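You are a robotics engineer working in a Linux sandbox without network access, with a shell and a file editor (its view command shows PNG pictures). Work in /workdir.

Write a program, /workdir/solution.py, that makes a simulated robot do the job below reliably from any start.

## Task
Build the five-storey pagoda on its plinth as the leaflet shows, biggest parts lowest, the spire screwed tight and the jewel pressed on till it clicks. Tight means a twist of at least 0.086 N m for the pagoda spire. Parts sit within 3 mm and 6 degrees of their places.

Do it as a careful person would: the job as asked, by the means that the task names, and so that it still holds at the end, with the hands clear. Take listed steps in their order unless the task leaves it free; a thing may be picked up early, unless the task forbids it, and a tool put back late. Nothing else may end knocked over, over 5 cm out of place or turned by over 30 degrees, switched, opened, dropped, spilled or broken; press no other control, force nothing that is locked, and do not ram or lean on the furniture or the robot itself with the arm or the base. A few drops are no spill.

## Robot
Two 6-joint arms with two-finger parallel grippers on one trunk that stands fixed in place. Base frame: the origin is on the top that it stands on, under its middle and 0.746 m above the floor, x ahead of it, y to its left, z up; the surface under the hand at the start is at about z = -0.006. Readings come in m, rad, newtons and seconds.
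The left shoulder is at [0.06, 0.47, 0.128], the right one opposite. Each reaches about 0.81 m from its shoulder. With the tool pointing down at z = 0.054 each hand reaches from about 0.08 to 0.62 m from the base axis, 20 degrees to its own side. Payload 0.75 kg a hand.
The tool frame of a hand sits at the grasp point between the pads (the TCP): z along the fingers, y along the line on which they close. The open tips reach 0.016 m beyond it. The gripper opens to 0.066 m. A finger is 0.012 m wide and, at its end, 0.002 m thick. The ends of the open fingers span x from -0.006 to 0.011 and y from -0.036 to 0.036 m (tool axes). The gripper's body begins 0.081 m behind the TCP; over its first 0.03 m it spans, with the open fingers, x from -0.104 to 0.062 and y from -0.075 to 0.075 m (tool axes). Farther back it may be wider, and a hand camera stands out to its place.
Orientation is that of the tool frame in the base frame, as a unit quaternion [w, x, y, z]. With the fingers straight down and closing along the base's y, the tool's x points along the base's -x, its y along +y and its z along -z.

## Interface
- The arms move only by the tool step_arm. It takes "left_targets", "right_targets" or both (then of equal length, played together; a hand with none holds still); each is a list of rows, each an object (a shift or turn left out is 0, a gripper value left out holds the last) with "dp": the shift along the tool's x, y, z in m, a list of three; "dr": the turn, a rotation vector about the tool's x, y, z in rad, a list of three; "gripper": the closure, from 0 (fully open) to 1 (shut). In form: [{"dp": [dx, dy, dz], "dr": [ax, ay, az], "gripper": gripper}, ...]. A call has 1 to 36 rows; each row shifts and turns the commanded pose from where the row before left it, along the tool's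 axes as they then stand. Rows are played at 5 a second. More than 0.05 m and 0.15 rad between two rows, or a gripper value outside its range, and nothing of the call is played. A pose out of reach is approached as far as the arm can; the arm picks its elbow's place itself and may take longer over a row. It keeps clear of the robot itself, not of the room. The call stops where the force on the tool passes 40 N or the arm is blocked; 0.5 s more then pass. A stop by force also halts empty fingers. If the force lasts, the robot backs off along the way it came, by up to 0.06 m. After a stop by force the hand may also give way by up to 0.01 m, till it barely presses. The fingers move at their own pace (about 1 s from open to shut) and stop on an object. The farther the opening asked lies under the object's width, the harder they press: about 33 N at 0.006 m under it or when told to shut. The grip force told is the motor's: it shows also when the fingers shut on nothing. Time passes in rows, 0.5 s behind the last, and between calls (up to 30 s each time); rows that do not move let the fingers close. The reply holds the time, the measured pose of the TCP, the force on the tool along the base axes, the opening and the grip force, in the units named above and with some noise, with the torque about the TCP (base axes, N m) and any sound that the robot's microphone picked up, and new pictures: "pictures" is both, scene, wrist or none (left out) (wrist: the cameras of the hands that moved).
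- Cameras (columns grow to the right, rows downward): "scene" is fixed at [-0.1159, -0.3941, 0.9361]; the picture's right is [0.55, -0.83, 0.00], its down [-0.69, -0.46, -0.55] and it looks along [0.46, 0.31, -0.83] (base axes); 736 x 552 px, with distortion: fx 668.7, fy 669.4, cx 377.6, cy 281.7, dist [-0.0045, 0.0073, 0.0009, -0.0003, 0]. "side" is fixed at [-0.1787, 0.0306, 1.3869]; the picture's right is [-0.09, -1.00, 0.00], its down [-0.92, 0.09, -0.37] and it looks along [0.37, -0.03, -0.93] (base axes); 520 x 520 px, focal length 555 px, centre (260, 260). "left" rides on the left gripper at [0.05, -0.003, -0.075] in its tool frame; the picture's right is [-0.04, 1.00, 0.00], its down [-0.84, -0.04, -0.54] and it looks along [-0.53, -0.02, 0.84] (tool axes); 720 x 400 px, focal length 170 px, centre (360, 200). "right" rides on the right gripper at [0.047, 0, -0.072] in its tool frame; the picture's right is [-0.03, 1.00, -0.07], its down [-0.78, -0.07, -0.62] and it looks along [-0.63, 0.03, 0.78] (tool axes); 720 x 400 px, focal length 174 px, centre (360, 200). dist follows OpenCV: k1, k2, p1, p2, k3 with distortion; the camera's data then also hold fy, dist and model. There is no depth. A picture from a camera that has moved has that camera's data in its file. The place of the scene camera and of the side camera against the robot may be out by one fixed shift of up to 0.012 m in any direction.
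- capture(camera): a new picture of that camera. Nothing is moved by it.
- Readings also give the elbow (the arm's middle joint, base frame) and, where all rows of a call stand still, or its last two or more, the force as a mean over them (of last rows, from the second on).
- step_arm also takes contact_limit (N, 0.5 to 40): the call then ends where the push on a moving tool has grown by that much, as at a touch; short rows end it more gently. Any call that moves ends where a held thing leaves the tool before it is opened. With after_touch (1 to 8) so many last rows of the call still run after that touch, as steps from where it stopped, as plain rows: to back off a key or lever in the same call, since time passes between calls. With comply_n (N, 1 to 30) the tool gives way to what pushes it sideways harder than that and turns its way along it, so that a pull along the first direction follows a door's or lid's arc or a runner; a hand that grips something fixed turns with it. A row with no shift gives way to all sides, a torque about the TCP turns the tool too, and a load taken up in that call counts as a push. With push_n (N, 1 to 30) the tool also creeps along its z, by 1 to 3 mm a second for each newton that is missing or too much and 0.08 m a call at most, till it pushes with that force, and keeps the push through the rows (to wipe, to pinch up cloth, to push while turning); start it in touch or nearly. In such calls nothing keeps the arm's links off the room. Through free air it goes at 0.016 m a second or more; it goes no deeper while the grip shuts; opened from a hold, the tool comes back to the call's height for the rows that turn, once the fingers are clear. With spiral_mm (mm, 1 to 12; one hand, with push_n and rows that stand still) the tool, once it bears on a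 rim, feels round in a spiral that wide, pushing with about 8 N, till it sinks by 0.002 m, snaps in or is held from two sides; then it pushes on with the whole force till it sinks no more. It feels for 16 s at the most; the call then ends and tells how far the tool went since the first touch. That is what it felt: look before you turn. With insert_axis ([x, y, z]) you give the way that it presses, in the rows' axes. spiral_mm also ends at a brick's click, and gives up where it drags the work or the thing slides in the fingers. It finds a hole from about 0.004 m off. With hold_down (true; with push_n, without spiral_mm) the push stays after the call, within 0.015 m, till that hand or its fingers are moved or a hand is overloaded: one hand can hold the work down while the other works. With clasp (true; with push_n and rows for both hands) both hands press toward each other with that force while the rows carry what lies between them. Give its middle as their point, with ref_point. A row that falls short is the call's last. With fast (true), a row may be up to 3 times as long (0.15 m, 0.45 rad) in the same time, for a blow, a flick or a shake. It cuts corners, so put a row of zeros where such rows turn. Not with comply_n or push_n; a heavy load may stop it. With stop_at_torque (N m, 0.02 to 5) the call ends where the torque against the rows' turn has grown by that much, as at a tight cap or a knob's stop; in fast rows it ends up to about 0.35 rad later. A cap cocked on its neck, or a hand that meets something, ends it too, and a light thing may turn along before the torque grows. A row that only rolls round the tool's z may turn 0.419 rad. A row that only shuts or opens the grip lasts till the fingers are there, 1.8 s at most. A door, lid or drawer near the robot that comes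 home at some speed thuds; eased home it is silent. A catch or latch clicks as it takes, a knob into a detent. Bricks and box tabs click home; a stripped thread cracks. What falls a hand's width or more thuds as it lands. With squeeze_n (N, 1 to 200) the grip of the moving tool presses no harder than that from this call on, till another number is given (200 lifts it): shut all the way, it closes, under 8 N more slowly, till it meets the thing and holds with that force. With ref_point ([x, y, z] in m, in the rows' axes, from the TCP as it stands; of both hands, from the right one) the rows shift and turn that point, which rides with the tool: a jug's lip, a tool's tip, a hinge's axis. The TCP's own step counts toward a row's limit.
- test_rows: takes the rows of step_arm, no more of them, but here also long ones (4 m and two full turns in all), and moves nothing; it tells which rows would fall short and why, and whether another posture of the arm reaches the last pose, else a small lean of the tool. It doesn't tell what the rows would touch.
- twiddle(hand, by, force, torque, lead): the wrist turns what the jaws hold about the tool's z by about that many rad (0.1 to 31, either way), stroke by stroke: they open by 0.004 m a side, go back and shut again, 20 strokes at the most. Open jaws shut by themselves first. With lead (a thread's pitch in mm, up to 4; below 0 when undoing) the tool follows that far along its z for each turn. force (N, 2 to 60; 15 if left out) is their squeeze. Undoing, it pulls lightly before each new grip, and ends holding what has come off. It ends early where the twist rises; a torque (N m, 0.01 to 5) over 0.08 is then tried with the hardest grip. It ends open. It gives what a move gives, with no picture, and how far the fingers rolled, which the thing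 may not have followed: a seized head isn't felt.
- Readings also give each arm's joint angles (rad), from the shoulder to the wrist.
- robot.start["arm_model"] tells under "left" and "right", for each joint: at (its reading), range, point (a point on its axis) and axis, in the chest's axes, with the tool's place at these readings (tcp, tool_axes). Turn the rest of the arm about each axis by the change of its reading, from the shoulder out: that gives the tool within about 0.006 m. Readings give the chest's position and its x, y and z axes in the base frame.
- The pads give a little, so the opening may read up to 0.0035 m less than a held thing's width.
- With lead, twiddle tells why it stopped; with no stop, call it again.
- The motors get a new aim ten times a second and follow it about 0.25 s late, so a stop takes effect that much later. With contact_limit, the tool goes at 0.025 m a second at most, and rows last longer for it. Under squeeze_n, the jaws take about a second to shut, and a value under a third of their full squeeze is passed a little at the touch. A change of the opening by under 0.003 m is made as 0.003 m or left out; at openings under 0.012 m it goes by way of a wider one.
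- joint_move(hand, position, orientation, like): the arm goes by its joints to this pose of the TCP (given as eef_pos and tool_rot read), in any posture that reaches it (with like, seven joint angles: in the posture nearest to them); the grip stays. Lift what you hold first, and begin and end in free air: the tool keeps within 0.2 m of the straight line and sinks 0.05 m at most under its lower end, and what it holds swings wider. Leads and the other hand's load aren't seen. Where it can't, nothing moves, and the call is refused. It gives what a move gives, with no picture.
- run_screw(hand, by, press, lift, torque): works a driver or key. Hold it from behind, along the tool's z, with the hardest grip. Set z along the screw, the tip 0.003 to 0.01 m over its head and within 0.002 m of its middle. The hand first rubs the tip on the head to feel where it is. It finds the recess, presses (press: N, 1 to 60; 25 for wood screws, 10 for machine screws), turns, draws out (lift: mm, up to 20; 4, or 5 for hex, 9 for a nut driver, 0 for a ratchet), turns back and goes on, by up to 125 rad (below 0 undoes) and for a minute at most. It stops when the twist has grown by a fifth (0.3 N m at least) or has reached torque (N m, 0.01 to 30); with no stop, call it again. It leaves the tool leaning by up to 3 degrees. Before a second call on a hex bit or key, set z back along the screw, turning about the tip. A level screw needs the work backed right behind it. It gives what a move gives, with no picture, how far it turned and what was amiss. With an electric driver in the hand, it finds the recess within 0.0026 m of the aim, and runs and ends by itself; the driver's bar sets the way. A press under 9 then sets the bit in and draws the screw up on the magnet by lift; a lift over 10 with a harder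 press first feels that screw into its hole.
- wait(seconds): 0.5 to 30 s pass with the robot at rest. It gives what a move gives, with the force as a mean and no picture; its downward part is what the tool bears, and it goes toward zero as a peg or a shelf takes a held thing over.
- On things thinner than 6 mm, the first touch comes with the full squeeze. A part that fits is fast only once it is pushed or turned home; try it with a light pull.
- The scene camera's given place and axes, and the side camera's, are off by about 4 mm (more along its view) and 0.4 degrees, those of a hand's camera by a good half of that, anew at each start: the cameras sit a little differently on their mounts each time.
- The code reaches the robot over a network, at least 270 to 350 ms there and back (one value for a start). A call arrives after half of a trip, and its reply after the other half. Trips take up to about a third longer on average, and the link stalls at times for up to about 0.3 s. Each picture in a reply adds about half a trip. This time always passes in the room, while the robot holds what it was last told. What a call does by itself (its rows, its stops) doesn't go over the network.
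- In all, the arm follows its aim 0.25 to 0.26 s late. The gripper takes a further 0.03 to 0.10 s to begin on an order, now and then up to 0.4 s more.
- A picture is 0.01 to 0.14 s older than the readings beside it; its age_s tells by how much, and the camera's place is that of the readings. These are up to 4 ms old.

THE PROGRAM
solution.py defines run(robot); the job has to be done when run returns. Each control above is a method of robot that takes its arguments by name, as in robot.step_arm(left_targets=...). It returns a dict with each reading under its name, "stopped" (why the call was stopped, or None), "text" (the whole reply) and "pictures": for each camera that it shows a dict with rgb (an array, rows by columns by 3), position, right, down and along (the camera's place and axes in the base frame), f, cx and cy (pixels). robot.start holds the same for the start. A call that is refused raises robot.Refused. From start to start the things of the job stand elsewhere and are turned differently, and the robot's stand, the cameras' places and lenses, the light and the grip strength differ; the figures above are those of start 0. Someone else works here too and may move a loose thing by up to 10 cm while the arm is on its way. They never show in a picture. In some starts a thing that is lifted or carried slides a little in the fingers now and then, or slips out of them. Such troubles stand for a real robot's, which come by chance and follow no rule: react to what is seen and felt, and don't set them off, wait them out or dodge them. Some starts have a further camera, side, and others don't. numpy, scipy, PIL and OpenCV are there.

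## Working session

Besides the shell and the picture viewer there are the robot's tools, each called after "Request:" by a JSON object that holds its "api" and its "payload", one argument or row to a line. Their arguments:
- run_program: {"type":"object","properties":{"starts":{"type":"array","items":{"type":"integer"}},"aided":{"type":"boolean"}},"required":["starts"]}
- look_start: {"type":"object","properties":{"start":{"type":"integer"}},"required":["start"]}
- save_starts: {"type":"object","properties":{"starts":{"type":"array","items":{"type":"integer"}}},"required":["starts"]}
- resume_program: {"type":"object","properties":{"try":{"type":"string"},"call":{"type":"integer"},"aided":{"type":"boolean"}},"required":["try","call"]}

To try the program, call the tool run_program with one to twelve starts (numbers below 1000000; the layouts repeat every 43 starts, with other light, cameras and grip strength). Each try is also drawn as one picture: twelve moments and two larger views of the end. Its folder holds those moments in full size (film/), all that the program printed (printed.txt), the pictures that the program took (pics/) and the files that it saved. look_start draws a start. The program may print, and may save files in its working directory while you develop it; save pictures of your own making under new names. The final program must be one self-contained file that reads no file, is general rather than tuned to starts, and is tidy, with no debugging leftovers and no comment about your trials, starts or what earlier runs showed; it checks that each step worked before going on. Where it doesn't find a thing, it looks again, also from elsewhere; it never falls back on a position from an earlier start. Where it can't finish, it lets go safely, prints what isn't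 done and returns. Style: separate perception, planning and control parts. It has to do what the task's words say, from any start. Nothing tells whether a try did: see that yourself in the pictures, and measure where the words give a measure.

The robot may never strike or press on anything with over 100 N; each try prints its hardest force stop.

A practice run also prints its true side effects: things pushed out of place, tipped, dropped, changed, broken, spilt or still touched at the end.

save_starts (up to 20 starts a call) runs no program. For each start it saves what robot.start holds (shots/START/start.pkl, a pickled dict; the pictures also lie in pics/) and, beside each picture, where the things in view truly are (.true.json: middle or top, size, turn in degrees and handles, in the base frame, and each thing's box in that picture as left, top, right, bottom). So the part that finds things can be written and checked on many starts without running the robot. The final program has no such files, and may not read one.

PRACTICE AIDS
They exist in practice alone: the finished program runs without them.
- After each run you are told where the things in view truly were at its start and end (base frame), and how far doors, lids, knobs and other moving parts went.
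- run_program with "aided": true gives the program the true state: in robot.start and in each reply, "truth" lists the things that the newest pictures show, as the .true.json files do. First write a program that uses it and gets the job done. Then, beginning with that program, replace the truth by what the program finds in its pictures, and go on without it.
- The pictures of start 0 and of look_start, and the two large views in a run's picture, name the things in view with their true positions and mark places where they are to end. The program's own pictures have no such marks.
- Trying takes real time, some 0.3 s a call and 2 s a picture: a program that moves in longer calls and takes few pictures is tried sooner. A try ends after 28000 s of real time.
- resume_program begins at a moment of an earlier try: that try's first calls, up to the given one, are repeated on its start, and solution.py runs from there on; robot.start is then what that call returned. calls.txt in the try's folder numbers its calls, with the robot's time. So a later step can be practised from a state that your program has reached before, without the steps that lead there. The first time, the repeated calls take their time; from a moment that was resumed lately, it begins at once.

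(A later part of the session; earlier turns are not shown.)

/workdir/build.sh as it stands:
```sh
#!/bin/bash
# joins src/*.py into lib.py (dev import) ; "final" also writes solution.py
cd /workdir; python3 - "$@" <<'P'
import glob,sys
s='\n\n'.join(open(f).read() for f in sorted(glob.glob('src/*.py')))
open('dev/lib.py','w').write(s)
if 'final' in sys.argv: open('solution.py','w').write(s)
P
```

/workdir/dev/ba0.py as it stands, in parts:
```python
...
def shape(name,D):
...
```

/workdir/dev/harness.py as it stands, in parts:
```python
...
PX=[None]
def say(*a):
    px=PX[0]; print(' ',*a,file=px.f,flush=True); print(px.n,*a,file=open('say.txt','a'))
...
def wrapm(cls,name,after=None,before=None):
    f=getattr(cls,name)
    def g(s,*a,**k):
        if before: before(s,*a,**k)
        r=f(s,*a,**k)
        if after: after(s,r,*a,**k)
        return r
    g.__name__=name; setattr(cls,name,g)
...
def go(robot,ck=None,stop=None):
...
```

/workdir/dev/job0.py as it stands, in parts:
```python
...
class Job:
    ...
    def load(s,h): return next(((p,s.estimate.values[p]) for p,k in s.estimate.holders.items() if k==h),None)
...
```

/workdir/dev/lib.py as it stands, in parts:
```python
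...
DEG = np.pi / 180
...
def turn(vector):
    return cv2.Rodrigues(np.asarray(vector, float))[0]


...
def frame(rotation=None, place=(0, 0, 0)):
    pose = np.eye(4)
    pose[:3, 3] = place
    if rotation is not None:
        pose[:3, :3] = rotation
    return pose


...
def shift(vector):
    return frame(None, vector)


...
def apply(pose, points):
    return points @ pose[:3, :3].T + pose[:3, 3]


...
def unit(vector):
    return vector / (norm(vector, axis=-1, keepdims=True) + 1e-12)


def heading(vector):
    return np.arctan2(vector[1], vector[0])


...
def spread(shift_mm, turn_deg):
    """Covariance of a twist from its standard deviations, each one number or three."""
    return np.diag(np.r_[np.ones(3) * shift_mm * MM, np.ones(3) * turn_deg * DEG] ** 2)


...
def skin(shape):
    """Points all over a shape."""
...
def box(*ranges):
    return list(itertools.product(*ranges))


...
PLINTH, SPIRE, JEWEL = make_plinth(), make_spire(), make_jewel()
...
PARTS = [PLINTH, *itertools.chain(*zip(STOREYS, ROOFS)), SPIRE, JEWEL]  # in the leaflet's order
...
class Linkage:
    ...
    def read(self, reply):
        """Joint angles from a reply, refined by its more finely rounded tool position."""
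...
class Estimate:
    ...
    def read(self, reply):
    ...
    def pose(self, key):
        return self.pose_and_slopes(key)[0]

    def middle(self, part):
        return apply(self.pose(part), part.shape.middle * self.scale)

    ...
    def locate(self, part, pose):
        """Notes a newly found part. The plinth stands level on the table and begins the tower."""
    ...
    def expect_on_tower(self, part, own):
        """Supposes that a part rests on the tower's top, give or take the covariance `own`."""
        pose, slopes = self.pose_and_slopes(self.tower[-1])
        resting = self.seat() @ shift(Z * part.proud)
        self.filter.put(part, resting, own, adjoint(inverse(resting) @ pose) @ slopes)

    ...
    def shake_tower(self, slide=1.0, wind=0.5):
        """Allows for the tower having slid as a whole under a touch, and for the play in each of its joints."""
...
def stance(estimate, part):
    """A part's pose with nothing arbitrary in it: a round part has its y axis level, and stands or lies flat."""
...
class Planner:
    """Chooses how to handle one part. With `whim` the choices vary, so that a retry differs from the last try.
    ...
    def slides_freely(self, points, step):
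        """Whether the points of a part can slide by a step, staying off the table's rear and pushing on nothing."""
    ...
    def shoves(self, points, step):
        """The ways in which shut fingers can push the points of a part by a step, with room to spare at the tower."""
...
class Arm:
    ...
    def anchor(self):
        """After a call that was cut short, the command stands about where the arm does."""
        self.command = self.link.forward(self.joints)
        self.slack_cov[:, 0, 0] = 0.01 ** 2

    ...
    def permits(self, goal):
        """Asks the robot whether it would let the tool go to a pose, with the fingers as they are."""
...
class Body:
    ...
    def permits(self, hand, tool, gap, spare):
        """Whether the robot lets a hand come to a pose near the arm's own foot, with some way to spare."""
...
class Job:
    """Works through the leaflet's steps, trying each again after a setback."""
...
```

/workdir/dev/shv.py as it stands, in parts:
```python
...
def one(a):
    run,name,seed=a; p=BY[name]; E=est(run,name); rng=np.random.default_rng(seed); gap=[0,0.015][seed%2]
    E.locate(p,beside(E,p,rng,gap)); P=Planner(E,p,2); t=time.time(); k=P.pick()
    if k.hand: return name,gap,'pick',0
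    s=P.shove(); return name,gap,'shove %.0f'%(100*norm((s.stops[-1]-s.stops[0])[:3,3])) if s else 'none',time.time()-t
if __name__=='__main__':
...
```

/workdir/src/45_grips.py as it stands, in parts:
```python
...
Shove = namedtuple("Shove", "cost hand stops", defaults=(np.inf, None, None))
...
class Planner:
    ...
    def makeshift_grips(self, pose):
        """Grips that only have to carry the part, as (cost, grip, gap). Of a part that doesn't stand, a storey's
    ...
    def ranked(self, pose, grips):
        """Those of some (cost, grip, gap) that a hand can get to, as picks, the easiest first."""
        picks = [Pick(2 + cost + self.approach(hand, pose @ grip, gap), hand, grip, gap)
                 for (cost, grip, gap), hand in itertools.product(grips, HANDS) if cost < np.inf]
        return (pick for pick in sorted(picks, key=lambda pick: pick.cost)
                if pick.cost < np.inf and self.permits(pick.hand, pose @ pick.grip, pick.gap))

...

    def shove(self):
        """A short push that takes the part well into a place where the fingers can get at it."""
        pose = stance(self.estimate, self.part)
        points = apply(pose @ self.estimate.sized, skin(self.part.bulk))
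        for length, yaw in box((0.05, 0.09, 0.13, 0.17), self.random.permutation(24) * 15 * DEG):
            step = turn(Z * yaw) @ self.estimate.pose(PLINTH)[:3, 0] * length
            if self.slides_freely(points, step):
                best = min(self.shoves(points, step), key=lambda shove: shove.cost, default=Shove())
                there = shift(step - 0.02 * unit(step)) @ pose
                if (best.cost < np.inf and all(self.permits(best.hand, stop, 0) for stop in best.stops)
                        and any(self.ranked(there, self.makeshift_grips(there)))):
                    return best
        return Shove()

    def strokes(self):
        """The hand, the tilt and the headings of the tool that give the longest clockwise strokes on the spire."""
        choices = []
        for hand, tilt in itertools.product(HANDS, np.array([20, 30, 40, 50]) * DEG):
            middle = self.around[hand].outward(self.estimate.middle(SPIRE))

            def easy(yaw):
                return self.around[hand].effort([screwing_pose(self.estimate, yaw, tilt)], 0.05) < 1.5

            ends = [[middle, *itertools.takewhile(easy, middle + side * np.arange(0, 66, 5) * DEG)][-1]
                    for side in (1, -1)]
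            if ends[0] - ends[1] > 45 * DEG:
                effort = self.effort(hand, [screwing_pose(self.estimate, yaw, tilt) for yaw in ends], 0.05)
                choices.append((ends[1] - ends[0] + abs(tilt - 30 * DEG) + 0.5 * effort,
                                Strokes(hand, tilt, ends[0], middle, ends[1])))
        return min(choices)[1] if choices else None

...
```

```bash
cd /workdir && cat src/30_estimate.py; ls runs/062_start517/pics | grep png | tr '\n' ' ' | tail -c 900; cat dev/du.py | head -40
```

```text
# ======================================================================================================
# Perception: one filter over the kit's scale, the arms' reading errors and the parts' poses
# ======================================================================================================

GROUND_CELL = 0.002
GROUND = np.moveaxis(np.mgrid[-0.1:0.66:GROUND_CELL, -0.62:0.62:GROUND_CELL], 0, -1)


class Filter:
    """An extended Kalman filter over named vectors and poses. A pose's error is a twist in its own axes."""

    def __init__(self, sizes):
        ends = np.cumsum(list(sizes.values()))
        self.slots = {key: slice(end - size, end) for (key, size), end in zip(sizes.items(), ends)}
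        self.values, self.cov = {}, np.zeros((ends[-1], ends[-1]))

    def select(self, key):
        return np.eye(len(self.cov))[self.slots[key]]

    def put(self, key, value, own, slopes=None):
        """Sets a quantity. Its error follows the others' by `slopes` and has the covariance `own` on top."""
        slot = self.slots[key]
        slopes = 0 * self.select(key) if slopes is None else slopes
        shared = slopes @ self.cov
        self.cov[slot], self.cov[:, slot] = shared, shared.T
        self.cov[slot, slot] = shared @ slopes.T + own
        self.values[key] = value

    def doubt(self, slopes):
        return slopes @ self.cov @ slopes.T

    def update(self, slopes, information, pull):
        gain = self.cov @ slopes.T @ np.linalg.inv(np.eye(len(pull)) + information @ self.doubt(slopes))
        step = gain @ pull
        self.cov = self.cov - gain @ information @ slopes @ self.cov
        carry = np.eye(len(step))
        for key, value in self.values.items():
            slot = self.slots[key]
            if value.ndim == 2:
                self.values[key] = value @ twist(step[slot])
                carry[slot, slot] = adjoint(inverse(twist(step[slot])))
            else:
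                self.values[key] = value + step[slot]
        self.cov = carry @ (self.cov + self.cov.T) @ carry.T / 2

    def measure(self, slope, miss, noise):
        """Takes in one number that is found to be off by `miss`, give or take `noise`."""
        self.update(slope[None], np.eye(1) / noise ** 2, np.ravel(miss) / noise ** 2)


class Estimate:
    """Where the hands, their cameras and the parts truly are."""

    ERRORS = {"offset": [0.02, 0.01, 0.015, 0.04, 0.03, 0.04], "base": [0.005] * 3 + [0.004, 0.004, 1e-4]}

    def __init__(self, start):
        sizes = {"scale": 1, **{part: 6 for part in PARTS}}
        for hand in HANDS:
            sizes.update({(hand, name): len(sd) for name, sd in self.ERRORS.items()})
            sizes.update({(hand, "mount"): 6, (hand, "play"): 6})
        self.filter = Filter(sizes)
        self.values = self.filter.values
        self.links = {hand: Linkage(start, hand) for hand in HANDS}
        self.joints, self.gaps, self.holders, self.tower, self.fastened = {}, {}, {}, [], set()
        self.fixtures = {hand: (ARM_FOOT, shift(link.foot * [1, 1, 0])) for hand, link in self.links.items()}
        self.fixtures["mast"] = MAST, np.eye(4)
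        self.felt = np.zeros(GROUND.shape[:2], bool)
        self.conviction = {}  # by how much a part has fitted better than it would end for end
        self.filter.put("scale", np.array([1.02]), np.array([[0.03 ** 2]]))
        self.read(start)
        for hand in HANDS:
            for name, sd in self.ERRORS.items():
                self.filter.put((hand, name), np.zeros(len(sd)), np.diag(sd) ** 2)
            shot = start["pictures"][hand]
            camera = frame_of_axes([shot["right"], shot["down"], shot["along"]], shot["position"])
            mount = inverse(self.links[hand].forward(self.joints[hand])) @ camera
            self.filter.put((hand, "mount"), mount, spread([1.5, 1.5, 3], 0.25))

    def read(self, reply):
        for hand in HANDS:
            joints = self.links[hand].read(reply)
            kept = np.exp(-2 * norm(joints - self.joints[hand])) if hand in self.joints else 0
            key = hand, "play"  # what the error model misses; it fades as the posture changes
            self.filter.put(key, kept * self.values.get(key, np.zeros(6)), (1 - kept ** 2) * spread(0.35, 0.12),
                            kept * self.filter.select(key))
            self.joints[hand], self.gaps[hand] = joints, reply[f"{hand}_finger_gap"]

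    def hear(self, sound):
        """Only the jewel clicks, and only while a hand is at the spire's tip."""
        if ("snap" in sound or "click" in sound) and SPIRE in self.tower:
            tip = apply(self.pose(SPIRE), Z * SPIRE.height)
            if min(norm(self.tool(hand)[:3, 3] - tip) for hand in HANDS) < 0.08:
                self.fastened.add(JEWEL)

    @property
    def scale(self):
        return self.values["scale"][0]

    @property
    def sized(self):
        return np.diag([self.scale] * 3 + [1])

    @property
    def table(self):
        return self.values[PLINTH][2, 3] if PLINTH in self.values else 0.0

    def boards(self):
        """The boards as shapes: each patch of felt with the rim round it. The arms' mats are as blue."""
        mats = np.any([(np.abs(GROUND - link.foot[:2] + [0.1, 0]) < [0.21, 0.12]).all(-1)
                       for link in self.links.values()], 0)
        (patches, count), shapes = label(binary_erosion(self.felt, iterations=2)), []
        for patch in (patches == 1 + index for index in range(count)):
            if patch.sum() > 30 and mats[patch].mean() < 0.5:
                outline = cv2.convexHull(np.float32(GROUND[patch]))
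                rim = np.array(square((19.5, -20), (19.5, 0))) @ turn(-Z * cv2.minAreaRect(outline)[2] * DEG)
                top = np.insert(outline, 2, self.table + BOARD_HEIGHT, axis=2) / MM
                shapes.append(Shape([((top + rim).reshape(-1, 3), FELT)]))
        return shapes

    def plates(self):
        """The plates that the arms stand on, as shapes."""
        return [Shape([(FOOT_PLATE + (link.foot + self.values[hand, "base"][:3]) * [1, 1, 0] / MM, ROBOT)])
                for hand, link in self.links.items()]

    def held_by(self, hand):
        return next((part for part, holder in self.holders.items() if holder == hand), None)

    def known(self):
        return [part for part in PARTS if part in self.values]

    def loose(self):
        return [part for part in self.known() if part not in self.tower and part not in self.holders]

    def tool_and_slopes(self, hand, joints=None):
        joints, select = self.joints[hand] if joints is None else joints, self.filter.select
        pose, by_joint = self.links[hand].jacobian(joints + self.values[hand, "offset"])
        slopes = by_joint @ select((hand, "offset"))
        slopes += adjoint(inverse(pose)) @ select((hand, "base"))
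        return (twist(self.values[hand, "base"]) @ pose @ twist(self.values[hand, "play"]),
                slopes + select((hand, "play")))

    def pose_and_slopes(self, key):
        """The pose in the base frame of a part or a camera mount, and how its error follows the state's."""
        own, slopes = self.values[key], self.filter.select(key)
        hand = self.holders.get(key) if key in PARTS else key[0]
        if hand is None:
            return own, slopes
        tool, tool_slopes = self.tool_and_slopes(hand)
        return tool @ own, slopes + adjoint(inverse(own)) @ tool_slopes

    def tool(self, hand, joints=None):
        return self.tool_and_slopes(hand, joints)[0]

    def pose(self, key):
        return self.pose_and_slopes(key)[0]

    def middle(self, part):
        return apply(self.pose(part), part.shape.middle * self.scale)

    def camera(self, hand):
        return self.pose((hand, "mount"))

    def joints_for(self, hand, tool):
        """The readings at which the hand truly stands at `tool`, or None."""
        goal = inverse(twist(self.values[hand, "base"])) @ tool @ inverse(twist(self.values[hand, "play"]))
        true = self.links[hand].solve(goal)
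        return None if true is None else true - self.values[hand, "offset"]

    def sighting(self, hand, part):
        """The pose in which a hand's camera should see a part, and how its error follows the state's."""
        camera, camera_slopes = self.pose_and_slopes((hand, "mount"))
        pose, slopes = self.pose_and_slopes(part)
        seen = inverse(camera) @ pose
        slopes = slopes - adjoint(inverse(seen)) @ camera_slopes
        slopes[:3] += inverse(seen)[:3, 3:] / self.scale @ self.filter.select("scale")
        return seen, slopes

    def weigh(self, fit, expected, slopes, noise):
        """A fit's evidence on a twist from the expected pose, softened by the noise of the shape models,
        and its surprise (chi squared)."""
        gap = inverse(expected) @ fit.pose
        back = adjoint(frame(gap[:3, :3]))
        information = back @ fit.information @ back.T
        soften = np.linalg.inv(np.eye(6) + information @ noise)
        information, pull = soften @ information, soften @ (back @ fit.pull + information @ untwist(gap))
        doubt = self.filter.doubt(slopes) + 1e-3 * noise
        tight, loose = (np.linalg.inv(information + np.linalg.inv(cov)) for cov in (doubt, doubt + spread(5, 10)))
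        return information, pull, pull @ (loose - tight) @ pull

    def locate(self, part, pose):
        """Notes a newly found part. The plinth stands level on the table and begins the tower."""
        self.holders.pop(part, None)
        self.conviction[part] = 0.0
        if part is PLINTH:
            level = frame(turn(Z * heading(pose[:, 0])), [*pose[:2, 3], self.table])
            self.filter.put(part, level, spread([50, 50, 10], [0.1, 0.1, 30]))
            self.tower = [part]
        else:
            self.filter.put(part, pose, spread(10, 15))

    def rest_jewel(self):
        """Draws the jewel, whose distance pictures tell poorly, onto the table or the board that it lies on."""
        pose, slopes = self.pose_and_slopes(JEWEL)
        rise = pose[2, :3] @ (adjoint(shift(-JEWEL.shape.middle)) @ slopes)[:3] - self.filter.select(PLINTH)[2]
        on_board = distance_to(self.boards(), [[*self.middle(JEWEL)[:2], self.table]]) < 0.003
        gap = self.table + BOARD_HEIGHT * on_board - apply(pose @ self.sized, JEWEL.shape.points)[:, 2].min()
        if -gap < max(5 * MM, 3 * np.sqrt(self.filter.doubt(rise))):
            self.filter.measure(rise, gap, 0.4 * MM)

    def rest_spire(self):
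        """Where the spire lies on even ground, its taper tells its slope better than a picture does."""
        pose, slopes = self.pose_and_slopes(SPIRE)
        dip = unit(cross(Z, pose[:3, 2])) @ pose[:3, :3] @ slopes[3:]
        under = apply(pose @ self.sized, np.linspace(0, Z * SPIRE.seat, 6)) * [1, 1, 0] + Z * self.table
        off_board, miss = distance_to(self.boards(), under), np.pi / 2 + SPIRE_TAPER - angle(pose[:3, 2], Z)
        if abs(miss) < 15 * DEG and (off_board.min() > 0.003 or off_board.max() < -0.003):
            self.filter.measure(dip, miss, 0.6 * DEG)

    def loosen(self, key, own):
        self.filter.put(key, self.values[key], own, self.filter.select(key))

    def unsettle(self, part, hand):
        """Allows for a hand's camera showing a part far off: it has moved, or the arm errs in this posture."""
        if part in self.tower:
            self.shake_tower(slide=50)
            self.loosen((hand, "play"), spread(2, 0.3))
        else:
            self.loosen(part, spread(5, 2) if part.round and part in self.holders else spread(10, 15))

    def forget(self, part):
        self.holders.pop(part, None)
        self.values.pop(part, None)

    def attach(self, part, hand, in_hand):
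        """Notes that a hand holds a part. Of the small jewel the distance from the camera is least sure."""
        view = unit(apply(in_hand, part.shape.middle) - self.values[hand, "mount"][:3, 3])
        own, back = spread([0.7, 0.3, 0.7], [1, 1.5, 0.7]), adjoint(inverse(in_hand))
        own[:3, :3] += np.outer(view, view) * (1.8 * MM) ** 2 * (part is JEWEL)
        self.filter.put(part, in_hand, back @ own @ back.T)
        self.holders[part] = hand
        self.fastened.discard(part)

    def let_slide(self, hand):
        """Allows for a held part having crept along the pads."""
        part = self.held_by(hand)
        if part:
            back = adjoint(inverse(self.values[part]) @ shift(0.01 * Z))
            self.loosen(part, back @ spread([0.3, 0.02, 0.3], [0.05, 0.5, 0.05]) @ back.T)

    def release(self, part, own):
        pose, slopes = self.pose_and_slopes(part)
        self.holders.pop(part)
        self.filter.put(part, pose, own, slopes)

    def expect_on_tower(self, part, own):
        """Supposes that a part rests on the tower's top, give or take the covariance `own`."""
        pose, slopes = self.pose_and_slopes(self.tower[-1])
        resting = self.seat() @ shift(Z * part.proud)
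        self.filter.put(part, resting, own, adjoint(inverse(resting) @ pose) @ slopes)

    def count_in(self, part):
        """Adds a part to the tower if it has been seen where it belongs."""
        off = inverse(self.seat()) @ self.pose(part)
        if norm(apply(off, part.shape.middle)[:2]) < 2.5 * MM and abs(off[2, 3] - part.proud) < 3 * MM:
            self.expect_on_tower(part, spread([0.3, 0.3, 1 if part.round else 0.3], 0.5))
            self.tower.append(part)
        return part in self.tower

    def daylight(self, part):
        """How far a part of the tower stands over its seat."""
        under = self.tower[self.tower.index(part) - 1]
        return self.pose(part)[2, 3] - self.pose(under)[2, 3] - under.seat * self.scale

    def shake_tower(self, slide=1.0, wind=0.5):
        """Allows for the tower having slid as a whole under a touch, and for the play in each of its joints."""
        for level, base in enumerate(self.tower):
            push = sum(self.filter.select(part).T @ adjoint(inverse(self.values[part]) @ self.values[base])
                       for part in self.tower[level:])
            own = (spread([0.15, 0.15, 0.02], [0.03, 0.03, wind]) if level
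                   else spread([slide, slide, 0.02], [0.01, 0.01, slide]))
            self.filter.cov += push @ own @ push.T

    def winding(self, part):
        """How far a square part of the tower is turned against the plinth."""
        return wrap(heading(self.pose(part)[:, 0]) - heading(self.pose(PLINTH)[:, 0]), np.pi / 2)

    def wind_tower(self, top):
        """Expects the tower to be wound evenly within its play, with the top roof at the angle `top`."""
        squares = [part for part in self.tower if not part.round]
        for part, share in zip(squares, np.linspace(0, 1, len(squares))):
            self.values[part] = self.values[part] @ spin(Z * (top * share - self.winding(part)))
        self.shake_tower(wind=0.8)

    def seat(self, yaw=0.0):
        """Where the next part belongs: on the tower's top, square with the plinth but for `yaw`."""
        top = self.tower[-1]
        return frame(turn(Z * (heading(self.pose(PLINTH)[:, 0]) + (0 if top.round else self.winding(top)) + yaw)),
                     apply(self.pose(top), Z * top.seat * self.scale))
png 356_left.png 359_left.png 361_left.png 368_left.png 381_left.png 383_left.png 386_left.png 388_left.png 391_left.png 393_left.png 399_left.png 401_left.png 406_left.png 420_left.png 425_right.png 427_right.png 432_right.png 435_right.png 443_right.png 458_right.png 461_right.png 465_right.png 475_right.png 478_right.png 482_right.png 497_right.png 501_right.png 503_right.png 506_right.png 508_right.png 515_right.png 522_right.png 524_right.png 526_right.png 528_right.png 532_right.png 534_right.png 536_right.png 540_right.png 542_right.png 546_right.png 548_right.png 550_right.png 552_right.png 556_right.png 558_right.png 561_right.png 564_right.png 567_right.png 571_right.png 573_right.png 575_right.png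 579_right.png 583_right.png 585_right.png 587_right.png 589_right.png 593_right.png 595_right.png 597_right.png 601_right.png 605_right.png 607_right.png 609_right.png 611_right.png import sys,os; os.environ['OMP_NUM_THREADS']=os.environ['OPENBLAS_NUM_THREADS']='1'; sys.path[:0]=['/workdir','/workdir/dev']
from lib import *; import lib
from tools_sheet import load,truth,save,grid,zoom,rd,crop
import pickle,time,glob
np.set_printoptions(precision=2,suppress=True,linewidth=200)
def tname(p): return {'plinth':'pagoda plinth','spire':'pagoda spire','jewel':'spire jewel'}.get(p.name) or p.name.replace(' ',' pagoda ')
BY={p.name:p for p in PARTS}
def draw(pic,things,z=2,only=None,cols=None):
    im=zoom(np.clip(pic.rgb,0,255).astype(np.uint8),z)
    for i,(s,M) in enumerate(things):
        if only is not None and i not in only: continue
        o=pic.outline(s,M,things[:i]+things[i+1:],3/z)
        u=np.round((pic.project(apply(M,o.points))+0.5)*z-0.5).astype(int)
        im[u[:,1],u[:,0]]=cols[i] if cols else (0,255,0)
    return im
def campose(p): return frame_of_axes([p['right'],p['down'],p['along']],p['position'])
def tpose(t,part,s):
    R=turn(Z*t['yaw']*DEG); return frame(R,np.array(t['centre'])-[0,0,part.height*s/2])
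def short(p): return p.kind[:2]+(str((STOREYS+ROOFS).index(p)%5) if p.kind in('storey','roof') else '')
def shot(S,p,size=220,pose=None):
    E=S.estimate; M=(inverse(E.camera(S.hand))@E.pose(p) if pose is None else pose)@E.sized; pic=S.picture
    u=pic.project(apply(M,p.shape.points)); c=(u.min(0)+u.max(0))/2; w=min(400,np.ptp(u,axis=0).max()*1.3+10); z=size/w
    im=cv2.warpAffine(np.clip(pic.rgb,0,255).astype(np.uint8),np.c_[np.eye(2)*z,size/2-c*z],(size,size),flags=cv2.INTER_CUBIC)
    o=pic.outline(p.shape,M,S.things([p]),4/z); v=np.clip(((pic.project(apply(M,o.points))-c)*z+size/2).round().astype(int),0,size-1); im[v[:,1],v[:,0]]=(0,255,0)
    cv2.putText(im,short(p)+' %.2f/%d'%S.seen.get(p,(0,0)),(2,12),0,.45,(255,255,0)); return im
import copyreg
def _part(n): return BY[n]
copyreg.pickle(Part,lambda p:(_part,(p.name,)))
def _compat(cls,**defaults):
    def ss(s,d): s.__dict__.update({k:f() for k,f in defaults.items()}); s.__dict__.update(d)
    cls.__setstate__=ss
_compat(Estimate,conviction=Counter); _compat(Stacker,snags=list); _compat(Scout,kit=lambda:np.array([.3,-.2,0]))
```

```bash
cd /workdir && cmp solution.py dev/final_062.py && ./build.sh && cat > solution.py <<'P'
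import sys; sys.path.insert(0,'/workdir/dev')
from harness import *
def run(robot): go(robot,stop='storey')
P
```

```text
(no output)
```

Request:
{"api": "run_program", "payload": {
  "starts": [517],
  "aided": true
}}

```text
start 517: the program ran to its end; ended at 139 s after 35 calls; force stops 0; side effects: none; picture: runs/063_start517/film.png
truly, at the start (base frame, m): pagoda plinth middle [0.317, 0.02, 0.012], turned 87.0 degrees; biggest pagoda storey middle [0.223, -0.207, 0.032], turned -62.0 degrees; biggest pagoda roof middle [0.399, 0.385, 0.015], turned -51.0 degrees; big pagoda storey middle [0.453, -0.253, 0.029], turned 26.0 degrees; big pagoda roof middle [0.276, 0.2, 0.015], turned 92.0 degrees; medium pagoda storey middle [0.258, -0.126, 0.029], turned -87.0 degrees; medium pagoda roof middle [0.411, 0.199, 0.015], turned 166.0 degrees; small pagoda storey middle [0.341, -0.294, 0.029], turned 42.0 degrees; small pagoda roof middle [0.183, 0.353, 0.013], turned 30.0 degrees; smallest pagoda storey middle [0.288, -0.316, 0.03], turned 75.0 degrees; smallest pagoda roof middle [0.391, -0.147, 0.014], turned 20.0 degrees; pagoda spire middle [0.355, -0.365, 0.006], turned -77.0 degrees; spire jewel middle [0.219, -0.37, 0.004], turned 94.0 degrees; pagoda leaflet middle [0.599, 0.014, 0.13], turned -90.0 degrees; roof board middle [0.341, 0.283, 0.002], turned -91.0 degrees; storey board middle [0.334, -0.208, 0.005], turned -91.0 degrees
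truly, at the end (base frame, m): pagoda plinth middle [0.317, 0.02, 0.012], turned 87.0 degrees; biggest pagoda storey middle [0.223, -0.207, 0.032], turned -62.0 degrees; biggest pagoda roof middle [0.399, 0.385, 0.015], turned -51.0 degrees; big pagoda storey middle [0.453, -0.253, 0.029], turned 26.0 degrees; big pagoda roof middle [0.276, 0.2, 0.015], turned 92.0 degrees; medium pagoda storey middle [0.258, -0.126, 0.029], turned -87.0 degrees; medium pagoda roof middle [0.411, 0.199, 0.015], turned 166.0 degrees; small pagoda storey middle [0.341, -0.294, 0.029], turned 42.0 degrees; small pagoda roof middle [0.183, 0.353, 0.013], turned 30.0 degrees; smallest pagoda storey middle [0.288, -0.316, 0.03], turned 75.0 degrees; smallest pagoda roof middle [0.391, -0.147, 0.014], turned 20.0 degrees; pagoda spire middle [0.355, -0.365, 0.006], turned -77.0 degrees; spire jewel middle [0.219, -0.37, 0.004], turned 94.0 degrees; storey board middle [0.334, -0.208, 0.005], turned -91.0 degrees; roof board middle [0.341, 0.283, 0.002], turned -91.0 degrees; pagoda leaflet middle [0.599, 0.014, 0.13], turned -90.0 degrees
35 calls 2 min cpu 20 s 251 MB
```

```bash
cd /workdir && ls runs/063_start517/*.ck && cat > dev/seed517.py <<'P'
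import sys; sys.path.insert(0,'/workdir/dev')
from harness import *
wrapm(Planner,'shove',lambda P,k: say('shove',k.hand and (round(k.cost,1),k.hand,k.stops[0][:3,3],k.stops[-1][:3,3],k.stops[0][:3,2])))
work=Job.work
def seeded(job):
    E=job.body.estimate; E.read(PX[0].start)
    for p in PARTS[1:11]:
        E.expect_on_tower(p,spread(.3,1)); E.tower.append(p)
    for a in job.body.arms.values(): a.anchor()
    job.body.working=None
    E.locate(SPIRE,shift([.33,-.06,0])); E.shake_tower()
    work(job)
Job.work=seeded
def run(robot): go(robot,ck='063_start517/c035',stop='screw')
P
cp dev/seed517.py solution.py
```

```text
runs/063_start517/c000.ck
runs/063_start517/c035.ck
```

Request:
{"api": "resume_program", "payload": {
  "try": "062_start517",
  "call": 555,
  "aided": true
}}

```text
start 517: the program ran to its end; ended at 1936 s after 136 calls; force stops 0; side effects: none; picture: runs/064_start517/film.png
truly, at the start (base frame, m): pagoda plinth middle [0.317, 0.02, 0.012], turned 87.0 degrees; biggest pagoda storey middle [0.223, -0.207, 0.032], turned -62.0 degrees; biggest pagoda roof middle [0.399, 0.385, 0.015], turned -51.0 degrees; big pagoda storey middle [0.453, -0.253, 0.029], turned 26.0 degrees; big pagoda roof middle [0.276, 0.2, 0.015], turned 92.0 degrees; medium pagoda storey middle [0.258, -0.126, 0.029], turned -87.0 degrees; medium pagoda roof middle [0.411, 0.199, 0.015], turned 166.0 degrees; small pagoda storey middle [0.341, -0.294, 0.029], turned 42.0 degrees; small pagoda roof middle [0.183, 0.353, 0.013], turned 30.0 degrees; smallest pagoda storey middle [0.288, -0.316, 0.03], turned 75.0 degrees; smallest pagoda roof middle [0.391, -0.147, 0.014], turned 20.0 degrees; pagoda spire middle [0.355, -0.365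, 0.006], turned -77.0 degrees; spire jewel middle [0.219, -0.37, 0.004], turned 94.0 degrees; pagoda leaflet middle [0.599, 0.014, 0.13], turned -90.0 degrees; roof board middle [0.341, 0.283, 0.002], turned -91.0 degrees; storey board middle [0.334, -0.208, 0.005], turned -91.0 degrees
truly, at the end (base frame, m): pagoda plinth middle [0.317, 0.02, 0.012], turned 87.0 degrees; biggest pagoda storey middle [0.318, 0.02, 0.046], turned -3.0 degrees; biggest pagoda roof middle [0.318, 0.02, 0.055], turned -93.0 degrees; big pagoda storey middle [0.318, 0.021, 0.088], turned 87.0 degrees; big pagoda roof middle [0.318, 0.02, 0.094], turned -3.0 degrees; medium pagoda storey middle [0.318, 0.021, 0.127], turned -93.0 degrees; medium pagoda roof middle [0.318, 0.021, 0.133], turned 87.0 degrees; small pagoda storey middle [0.318, 0.021, 0.166], turned 88.0 degrees; small pagoda roof middle [0.318, 0.021, 0.172], turned -2.0 degrees; smallest pagoda storey middle [0.318, 0.021, 0.207], turned 178.0 degrees; smallest pagoda roof middle [0.318, 0.021, 0.211], turned -2.0 degrees; pagoda spire middle [0.407, -0.023, 0.006], turned 134.0 degrees; spire jewel middle [0.219, -0.37, 0.004], turned 94.0 degrees; roof board middle [0.341, 0.283, 0.002], turned -91.0 degrees; storey board middle [0.334, -0.208, 0.005], turned -91.0 degrees
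41 Trying to put the spire on: the fingers can't get at the spire.
52 Trying to put the spire on: the fingers can't get at the spire.
137 Trying to put the spire on: the fingers can't get at the spire.
147 Trying to put the spire on: the fingers can't get at the spire.
157 Trying to put the spire on: the fingers can't get at the spire.
168 Trying to put the spire on: the fingers can't get at the spire.
171  put the jewel on; press the jewel till it clicks; inspect the pagoda.
171 calls 10 min cpu 64 s 203 MB
```

```bash
cd /workdir && cut -c1-190 runs/064_start517/say.txt | sed -n 1,140p
```

```text
35 STEP put the spire on 0 t None
37 look r ro0:8/0 ro3:7/2 ro4:8/1 |  UNSEEN
37 search | not sp
39 look r ro0:8/1 ro1:8/1 ro2:8/0 pl:7/0 ro3:9/1 ro4:8/1 |  UNSEEN
39 search sp[ 0.7 -0.2  0.3] 94/94 | not
41 look r ro0:8/0 ro1:9/1 pl:10/1 ro3:9/0 ro4:8/1 sp:7/4 st0:10/0 | sp[ 2.4  3.3 -3.6] 93/94
41 search sp[ 2.4  3.3 -3.6] 93/94 | not
41 pick None
41 PRINT Trying to put the spire on: the fingers can't get at the spire.
41 STEP free the hands t 1444.1
43 STEP put the spire on 1 t 1449.7
45 look r ro4:8/2 ro3:10/0 ro2:10/0 ro0:9/0 | ro4[-0.2 -0.2 -0.4] 0/0
47 look r ro4:9/1 ro3:10/0 ro0:9/0 | ro4[-0.1 -0.  -0.3] 0/0
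49 look r ro0:7/11 ro1:9/3 ro2:7/0 ro3:7/2 ro4:9/0 |  UNSEEN
49 search sp[ 6.5 -5.2  9.6] 82/94 | not
52 look r ro0:8/1 ro1:8/1 pl:9/0 ro3:8/0 ro4:9/0 st0:9/0 | sp[ 6.7 -5.2  9.7] 82/94 UNSEEN
52 search sp[ 0.3 -0.2  0.4] 95/94 | not
52 pick None
52 PRINT Trying to put the spire on: the fingers can't get at the spire.
52 STEP free the hands t 1488.5
54 STEP put the spire on 2 t 1494.8
56 look r ro4:9/1 ro3:10/0 ro0:10/0 | ro4[-0.1  0.  -0.1] 0/0
58 look r ro4:8/0 ro3:10/0 ro2:10/0 ro0:10/1 | ro4[-0.1  0.1 -0.1] 0/0
60 look r ro0:8/0 ro1:7/0 ro2:9/1 pl:6/0 ro3:6/0 ro4:9/0 |  UNSEEN
60 search sp[ 1.1  1.7 -1.3] 92/94 | not
63 look r  | sp[ 1.1  1.7 -1.3] 92/94 UNSEEN
63 search | not sp
65 look r pl:9/5 sp:6/3 | sp[ 0.9  2.  -1.2] 92/94
65 search sp[ 0.9  2.  -1.2] 92/94 | not
65 pick None
65 shove (np.float64(2.3), 'right', array([ 0.31, -0.06,  0.02]), array([ 0.4 , -0.06,  0.02]), array([ 0.04,  0.79, -0.62]))
70 settle [-0.4 -0.4  0.2 -2.7  0.3  0.4] b -0.5
71 settle [ 0.3 -0.4 -0.4 -0.1  2.7 -3. ] b -0.4
73 settle [ 0.1  0.5  0.4  2.8  0.9 -2.5] b -1.1
74 settle [ 0.5 -0.5 -0.4  0.7 -3.7 -0.6] b -0.5
75 settle [ 0.9 -0.6  0.4  0.2 -3.5  0.1] b -0.1
76 settle [ 0.7 -0.9  0.4  0.1 -3.7  1.5] b 1.0
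77 settle [ 0.4  0.3  0.5  0.3 -4.3  3.6] b -1.1
78 STEP put the spire on 3 t 1581.7
81 look r ro4:8/1 ro3:9/0 ro2:10/0 | ro4[ 0.   0.1 -0.2] 0/0
83 look r ro4:9/2 ro3:10/0 ro0:10/0 | ro4[ 0.1  0.2 -0.2] 0/0
85 look r ro0:6/1 pl:8/24 ro4:8/2 |  UNSEEN
85 search sp[ 2.   3.  -2.2] 96/94 | not
87 look r ro1:9/0 pl:8/16 ro4:9/0 sp:7/0 | sp[ 1.1  3.7 -3.7] 98/94
87 search sp[ 1.1  3.7 -3.7] 98/94 | not
87 pick None
87 shove (np.float64(1.4), 'right', array([ 0.47, -0.03,  0.02]), array([ 0.43, -0.04,  0.02]), array([ 0.03,  0.5 , -0.87]))
90 settle [-0.3  0.1 -0.9 -2.9  3.7 -4.5] b -0.4
93 settle [ 0.5 -0.  -0.   2.5 -0.7  3.2] b -2.1
95 settle [ 1.3 -0.1  0.3  2.6 -5.6  5.3] b -2.1
96 settle [-0.3  0.1  0.  -2.   1.9  2.4] b -2.2
97 settle [ 0.2  0.1 -0.8 -3.   2.4  1.6] b -3.4
98 STEP put the spire on 4 t 1643.0
101 look r ro4:8/0 ro2:10/1 | ro4[ 0.6  0.4 -0.6] 0/0
103 look r ro4:8/0 ro3:9/0 ro2:10/0 ro0:9/0 | ro4[ 0.6  0.4 -0.6] 0/0
105 look r ro0:9/0 ro1:7/1 pl:9/6 ro2:8/1 ro3:8/0 ro4:6/0 |  UNSEEN
105 search sp[ 0.7  1.6 -1.3] 94/94 | not
108 look r sp:8/1 | sp[ 0.6  2.  -1.7] 95/94
108 search sp[ 0.6  2.  -1.7] 95/94 | not
108 pick None
108 shove (np.float64(1.7), 'right', array([ 0.39, -0.08,  0.02]), array([ 0.44, -0.01,  0.02]), array([ 0.04,  0.79, -0.62]))
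112 settle [ 0.   0.8  0.1 -4.8 -1.7  1.1] b 0.0
113 settle [ -1.6  -2.4  -5.6 -11.8   9.2   3.4] b 3.9
114 settle [-1.3  0.1 -0.6  2.3  4.4  5.7] b -0.9
115 settle [-0.6  0.1 -0.5  0.1  4.   2.3] b -1.1
116 settle [ 0.2 -0.2 -0.6 -2.7  2.3  0.8] b 0.1
117 settle [-0.7 -0.1  0.8  1.4 -0.7  3.9] b -1.0
118 settle [ 0.7 -0.1  1.2  1.3  1.4  1.6] b 0.5
119 STEP put the spire on 5 t 1725.6
122 look r ro4:9/0 ro2:10/0 | ro4[ 0.8  0.4 -0.6] 0/0
124 look r ro4:8/0 ro3:8/0 ro2:8/0 ro0:10/0 | ro4[ 0.7  0.4 -0.6] 0/0
127 look l ro1:9/2 ro0:6/0 |  UNSEEN
127 search | not sp
129 look l ro2:10/3 ro1:9/0 ro0:7/1 pl:9/10 |
129 search | not
132 look r ro0:8/3 pl:9/1 ro4:9/0 st0:9/0 |  UNSEEN
132 search | not sp
135 look r  |  UNSEEN
135 search sp[-0.2  2.7  1.1] 95/94 | not
137 look r sp:7/1 | sp[-0.2  2.6  0.7] 97/94
137 search sp[-0.2  2.6  0.7] 97/94 | not
137 pick None
137 shove None
137 PRINT Trying to put the spire on: the fingers can't get at the spire.
137 STEP free the hands t 1801.1
139 STEP put the spire on 6 t 1810.6
141 look r ro4:8/0 ro3:10/0 ro2:10/0 ro0:10/0 | ro4[ 0.7  0.4 -0.5] 0/0
143 look r ro4:9/0 ro3:9/0 ro0:10/0 | ro4[ 0.7  0.4 -0.5] 0/0
145 look r ro0:8/3 ro1:6/2 ro3:7/1 ro4:8/0 |  UNSEEN
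145 search sp[2.1 0.5 1.1] 98/94 | not
147 look r ro0:7/12 ro1:6/1 ro3:7/1 ro4:9/0 sp:7/2 | sp[ 1.3  1.3 -0.3] 97/94
147 search sp[ 1.3  1.3 -0.3] 97/94 | not
147 pick None
147 shove None
147 PRINT Trying to put the spire on: the fingers can't get at the spire.
147 STEP free the hands t 1836.0
149 STEP put the spire on 7 t 1844.8
151 look r ro4:9/0 ro0:9/0 | ro4[ 0.7  0.3 -0.3] 0/0
153 look r ro4:7/1 ro3:9/0 ro2:9/0 ro0:9/0 | ro4[ 0.7  0.3 -0.3] 0/0
155 look r ro0:8/8 pl:9/28 ro4:8/0 |  UNSEEN
155 search sp[ 0.4  2.9 -2.4] 94/94 | not
157 look r sp:7/1 | sp[ 0.4  2.5 -2.1] 95/94
157 search sp[ 0.4  2.5 -2.1] 95/94 | not
157 pick None
157 shove None
157 PRINT Trying to put the spire on: the fingers can't get at the spire.
157 STEP free the hands t 1876.0
159 STEP put the spire on 8 t 1885.8
161 look r ro4:8/1 ro3:10/0 ro2:10/0 ro0:10/0 | ro4[ 1.   0.4 -0.4] 0/0
163 look r ro4:8/0 ro3:10/0 ro0:10/0 | ro4[ 1.   0.4 -0.4] 0/0
165 look r ro0:8/4 ro1:6/1 ro2:9/2 pl:8/27 ro3:7/2 ro4:9/1 |  UNSEEN
165 search sp[ 1.3  2.  -1.4] 93/94 | not
168 look r ro0:7/2 pl:9/4 ro2:7/1 ro3:9/0 ro4:9/0 sp:8/1 st0:8/0 | sp[ 0.2  3.2 -2.8] 93/94
168 search sp[ 0.2  3.2 -2.8] 93/94 | not
168 pick None
168 shove None
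168 PRINT Trying to put the spire on: the fingers can't get at the spire.
168 STEP free the hands t 1919.1
170 STEP clear the hands right t 1928.5
171 PRINT Not done: put the spire on; screw the spire tight; square the storeys up; put the jewel on; press the jewel till it clicks; inspect the pagoda.
```

View /workdir/runs/064_start517/film.png

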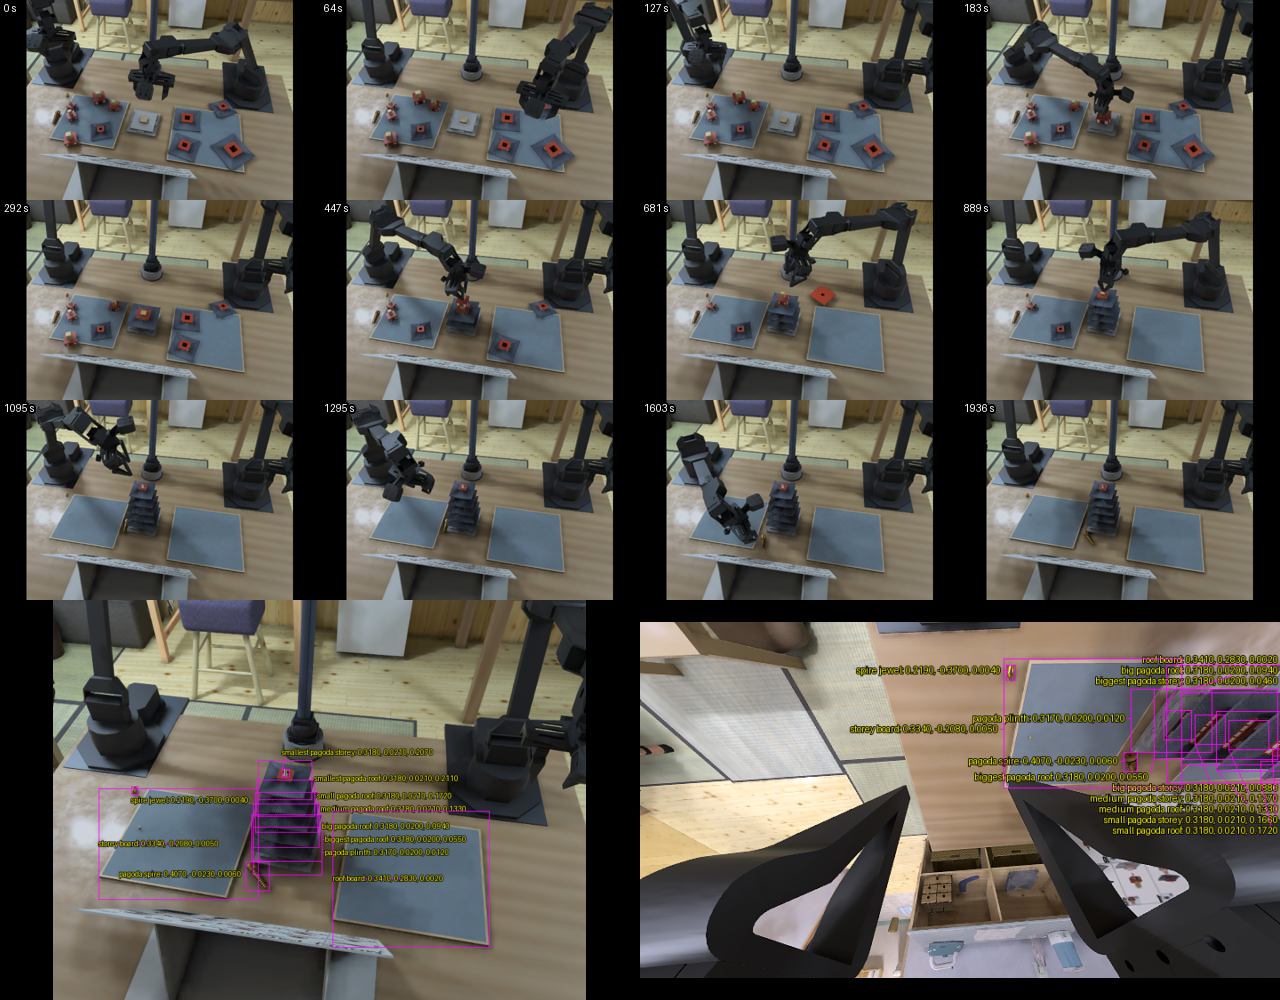

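```bash
cd /workdir; cat > dev/shv3.py <<'P'
from rig import *
import gzip
for f in sorted(glob.glob('/workdir/runs/%s/c*.ck'%sys.argv[1])):
    px,(job,)=pickle.load(gzip.open(f)); t=px.T['pagoda spire']; E=job.body.estimate
    print(f[-7:],t['centre'],t['yaw'],SPIRE in E.values and (E.middle(SPIRE)*1000,round(heading(E.pose(SPIRE)[:,2])/DEG)))
px,(job,)=pickle.load(gzip.open('/workdir/runs/064_start517/c054.ck')); E=job.body.estimate; p=SPIRE
P=Planner(E,p,0); pose=stance(E,p); pts=apply(pose@E.sized,skin(p.bulk))
for L in .05,.09,.13,.17:
  r='%.2f'%L
  for yaw in range(0,360,15):
    step=turn(Z*yaw*DEG)@E.pose(PLINTH)[:3,0]*L
    if P.slides_freely(pts,step):
        S=list(P.shoves(pts,step)); r+=' [%.0f: %d/%d]'%(heading(step)/DEG,sum(s.cost<np.inf for s in S),len(S))
  print(r)
P
cd dev && python3 shv3.py 064_start517
```

```text
c035.ck [0.355, -0.052, 0.006] 81.0 (array([330.  , -60.  ,  34.27]), 0)
c041.ck [0.355, -0.052, 0.006] 81.0 (array([357.17, -48.44,   2.82]), 1)
c043.ck [0.355, -0.052, 0.006] 81.0 (array([357.17, -48.44,   2.82]), 1)
c052.ck [0.355, -0.052, 0.006] 81.0 (array([355.56, -51.9 ,   6.12]), 2)
c054.ck [0.355, -0.052, 0.006] 81.0 (array([355.56, -51.9 ,   6.12]), 2)
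c078.ck [0.433, -0.042, 0.006] 95.0 (array([445.65, -54.49,   4.46]), 1)
c098.ck [0.411, -0.038, 0.006] 119.0 (array([385.16, -48.71,   2.76]), 16)
c119.ck [0.407, -0.023, 0.006] 134.0 (array([460.61,  39.53,   4.34]), 39)
c137.ck [0.407, -0.023, 0.006] 134.0 (array([406.81, -20.29,   5.99]), 45)
c139.ck [0.407, -0.023, 0.006] 134.0 (array([406.81, -20.29,   5.99]), 45)
c147.ck [0.407, -0.023, 0.006] 134.0 (array([408.18, -21.5 ,   5.31]), 48)
c149.ck [0.407, -0.023, 0.006] 134.0 (array([408.18, -21.5 ,   5.31]), 48)
c157.ck [0.407, -0.023, 0.006] 134.0 (array([407.39, -20.5 ,   3.91]), 46)
c159.ck [0.407, -0.023, 0.006] 134.0 (array([407.39, -20.5 ,   3.91]), 46)
c168.ck [0.407, -0.023, 0.006] 134.0 (array([407.15, -19.91,   3.17]), 46)
c170.ck [0.407, -0.023, 0.006] 134.0 (array([407.15, -19.91,   3.17]), 46)
0.05 [-3: 4/6] [177: 6/11] [-168: 3/7]
0.09 [-3: 4/6] [177: 4/11]
0.13 [177: 3/11]
0.17 [177: 3/11]
```

```bash
cd /workdir && cat dev/ed.py && python3 - <<'P'
import sys; sys.path.insert(0,'dev')
f='src/45_grips.py'; s=open(f).read()
a=s.index('    def shove(self):'); b=s.index('    def strokes(self):')
s=s[:a]+'''    def in_the_open(self, pose):
        """Whether the fingers can get at the part in some pose, however it may turn there."""
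        middle = apply(pose, self.part.shape.middle)
        turned = [frame(turn(Z * yaw * DEG), middle) @ shift(-middle) @ pose for yaw in (0, 90, 45, -45)]
        return all(any(self.ranked(there, self.makeshift_grips(there))) for there in turned)

    def shove(self):
        """A short push that takes the part well into the open."""
        pose = stance(self.estimate, self.part)
        points = apply(pose @ self.estimate.sized, skin(self.part.bulk))
        for length, yaw in box((0.05, 0.09, 0.13, 0.17, 0.21), self.random.permutation(24) * 15 * DEG):
            step = turn(Z * yaw) @ self.estimate.pose(PLINTH)[:3, 0] * length
            if self.slides_freely(points, step):
                best = min(self.shoves(points, step), key=lambda shove: shove.cost, default=Shove())
                if (best.cost < np.inf and all(self.permits(best.hand, stop, 0) for stop in best.stops)
                        and self.in_the_open(shift(step - 0.015 * unit(step)) @ pose)):
                    return best
        return Shove()

'''+s[b:]
open(f,'w').write(s)
P
./build.sh; sed -i "s/ if s else 'none'/ if s.hand else 'none'/" dev/shv.py; nproc
```

```text
import glob
def ed(key,*pairs):
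    f=glob.glob('/workdir/src/%s*.py'%key)[0]; s=open(f).read()
    for a,b in zip(pairs[::2],pairs[1::2]):
        assert s.count(a)==1,(key,s.count(a),a); s=s.replace(a,b)
    open(f,'w').write(s)
def span(key,a,b,new):
    "replace from a up to (not including) b"
    f=glob.glob('/workdir/src/%s*.py'%key)[0]; s=open(f).read(); assert s.count(a)==1,(key,s.count(a),a); i=s.index(a); j=s.index(b,i+1) if b else len(s)
    open(f,'w').write(s[:i]+new+s[j:])
2
```

Request:
{"api": "resume_program", "payload": {
  "try": "062_start517",
  "call": 555,
  "aided": true
}}

```text
start 517: the program ran to its end; ended at 1834 s after 107 calls; force stops 0; side effects: none; picture: runs/065_start517/film.png
truly, at the start (base frame, m): pagoda plinth middle [0.317, 0.02, 0.012], turned 87.0 degrees; biggest pagoda storey middle [0.223, -0.207, 0.032], turned -62.0 degrees; biggest pagoda roof middle [0.399, 0.385, 0.015], turned -51.0 degrees; big pagoda storey middle [0.453, -0.253, 0.029], turned 26.0 degrees; big pagoda roof middle [0.276, 0.2, 0.015], turned 92.0 degrees; medium pagoda storey middle [0.258, -0.126, 0.029], turned -87.0 degrees; medium pagoda roof middle [0.411, 0.199, 0.015], turned 166.0 degrees; small pagoda storey middle [0.341, -0.294, 0.029], turned 42.0 degrees; small pagoda roof middle [0.183, 0.353, 0.013], turned 30.0 degrees; smallest pagoda storey middle [0.288, -0.316, 0.03], turned 75.0 degrees; smallest pagoda roof middle [0.391, -0.147, 0.014], turned 20.0 degrees; pagoda spire middle [0.355, -0.365, 0.006], turned -77.0 degrees; spire jewel middle [0.219, -0.37, 0.004], turned 94.0 degrees; pagoda leaflet middle [0.599, 0.014, 0.13], turned -90.0 degrees; roof board middle [0.341, 0.283, 0.002], turned -91.0 degrees; storey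 board middle [0.334, -0.208, 0.005], turned -91.0 degrees
truly, at the end (base frame, m): pagoda plinth middle [0.317, 0.02, 0.012], turned 87.0 degrees; biggest pagoda storey middle [0.318, 0.02, 0.046], turned -3.0 degrees; biggest pagoda roof middle [0.318, 0.02, 0.055], turned -93.0 degrees; big pagoda storey middle [0.318, 0.021, 0.088], turned 87.0 degrees; big pagoda roof middle [0.318, 0.02, 0.094], turned -3.0 degrees; medium pagoda storey middle [0.318, 0.021, 0.127], turned -93.0 degrees; medium pagoda roof middle [0.318, 0.021, 0.133], turned 87.0 degrees; small pagoda storey middle [0.318, 0.021, 0.166], turned 88.0 degrees; small pagoda roof middle [0.318, 0.021, 0.172], turned -2.0 degrees; smallest pagoda storey middle [0.318, 0.021, 0.207], turned 178.0 degrees; smallest pagoda roof middle [0.318, 0.021, 0.211], turned -2.0 degrees; pagoda spire middle [0.393, -0.052, 0.006], turned 84.0 degrees; spire jewel middle [0.219, -0.37, 0.004], turned 94.0 degrees; roof board middle [0.341, 0.283, 0.002], turned -91.0 degrees; storey board middle [0.334, -0.208, 0.005], turned -91.0 degrees
41 Trying to put the spire on: the fingers can't get at the spire.
52 Trying to put the spire on: the fingers can't get at the spire.
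85 Trying to put the spire on: the fingers can't get at the spire.
98 Trying to put the spire on: the fingers can't get at the spire.
108 Trying to put the spire on: the fingers can't get at the spire.
118 Trying to put the spire on: the fingers can't get at the spire.
129 Trying to put the spire on: the fingers can't get at the spire.
139 Trying to put the spire on: the fingers can't get at the spire.
142  put the jewel on; press the jewel till it clicks; inspect the pagoda.
142 calls 8 min cpu 54 s 195 MB
```

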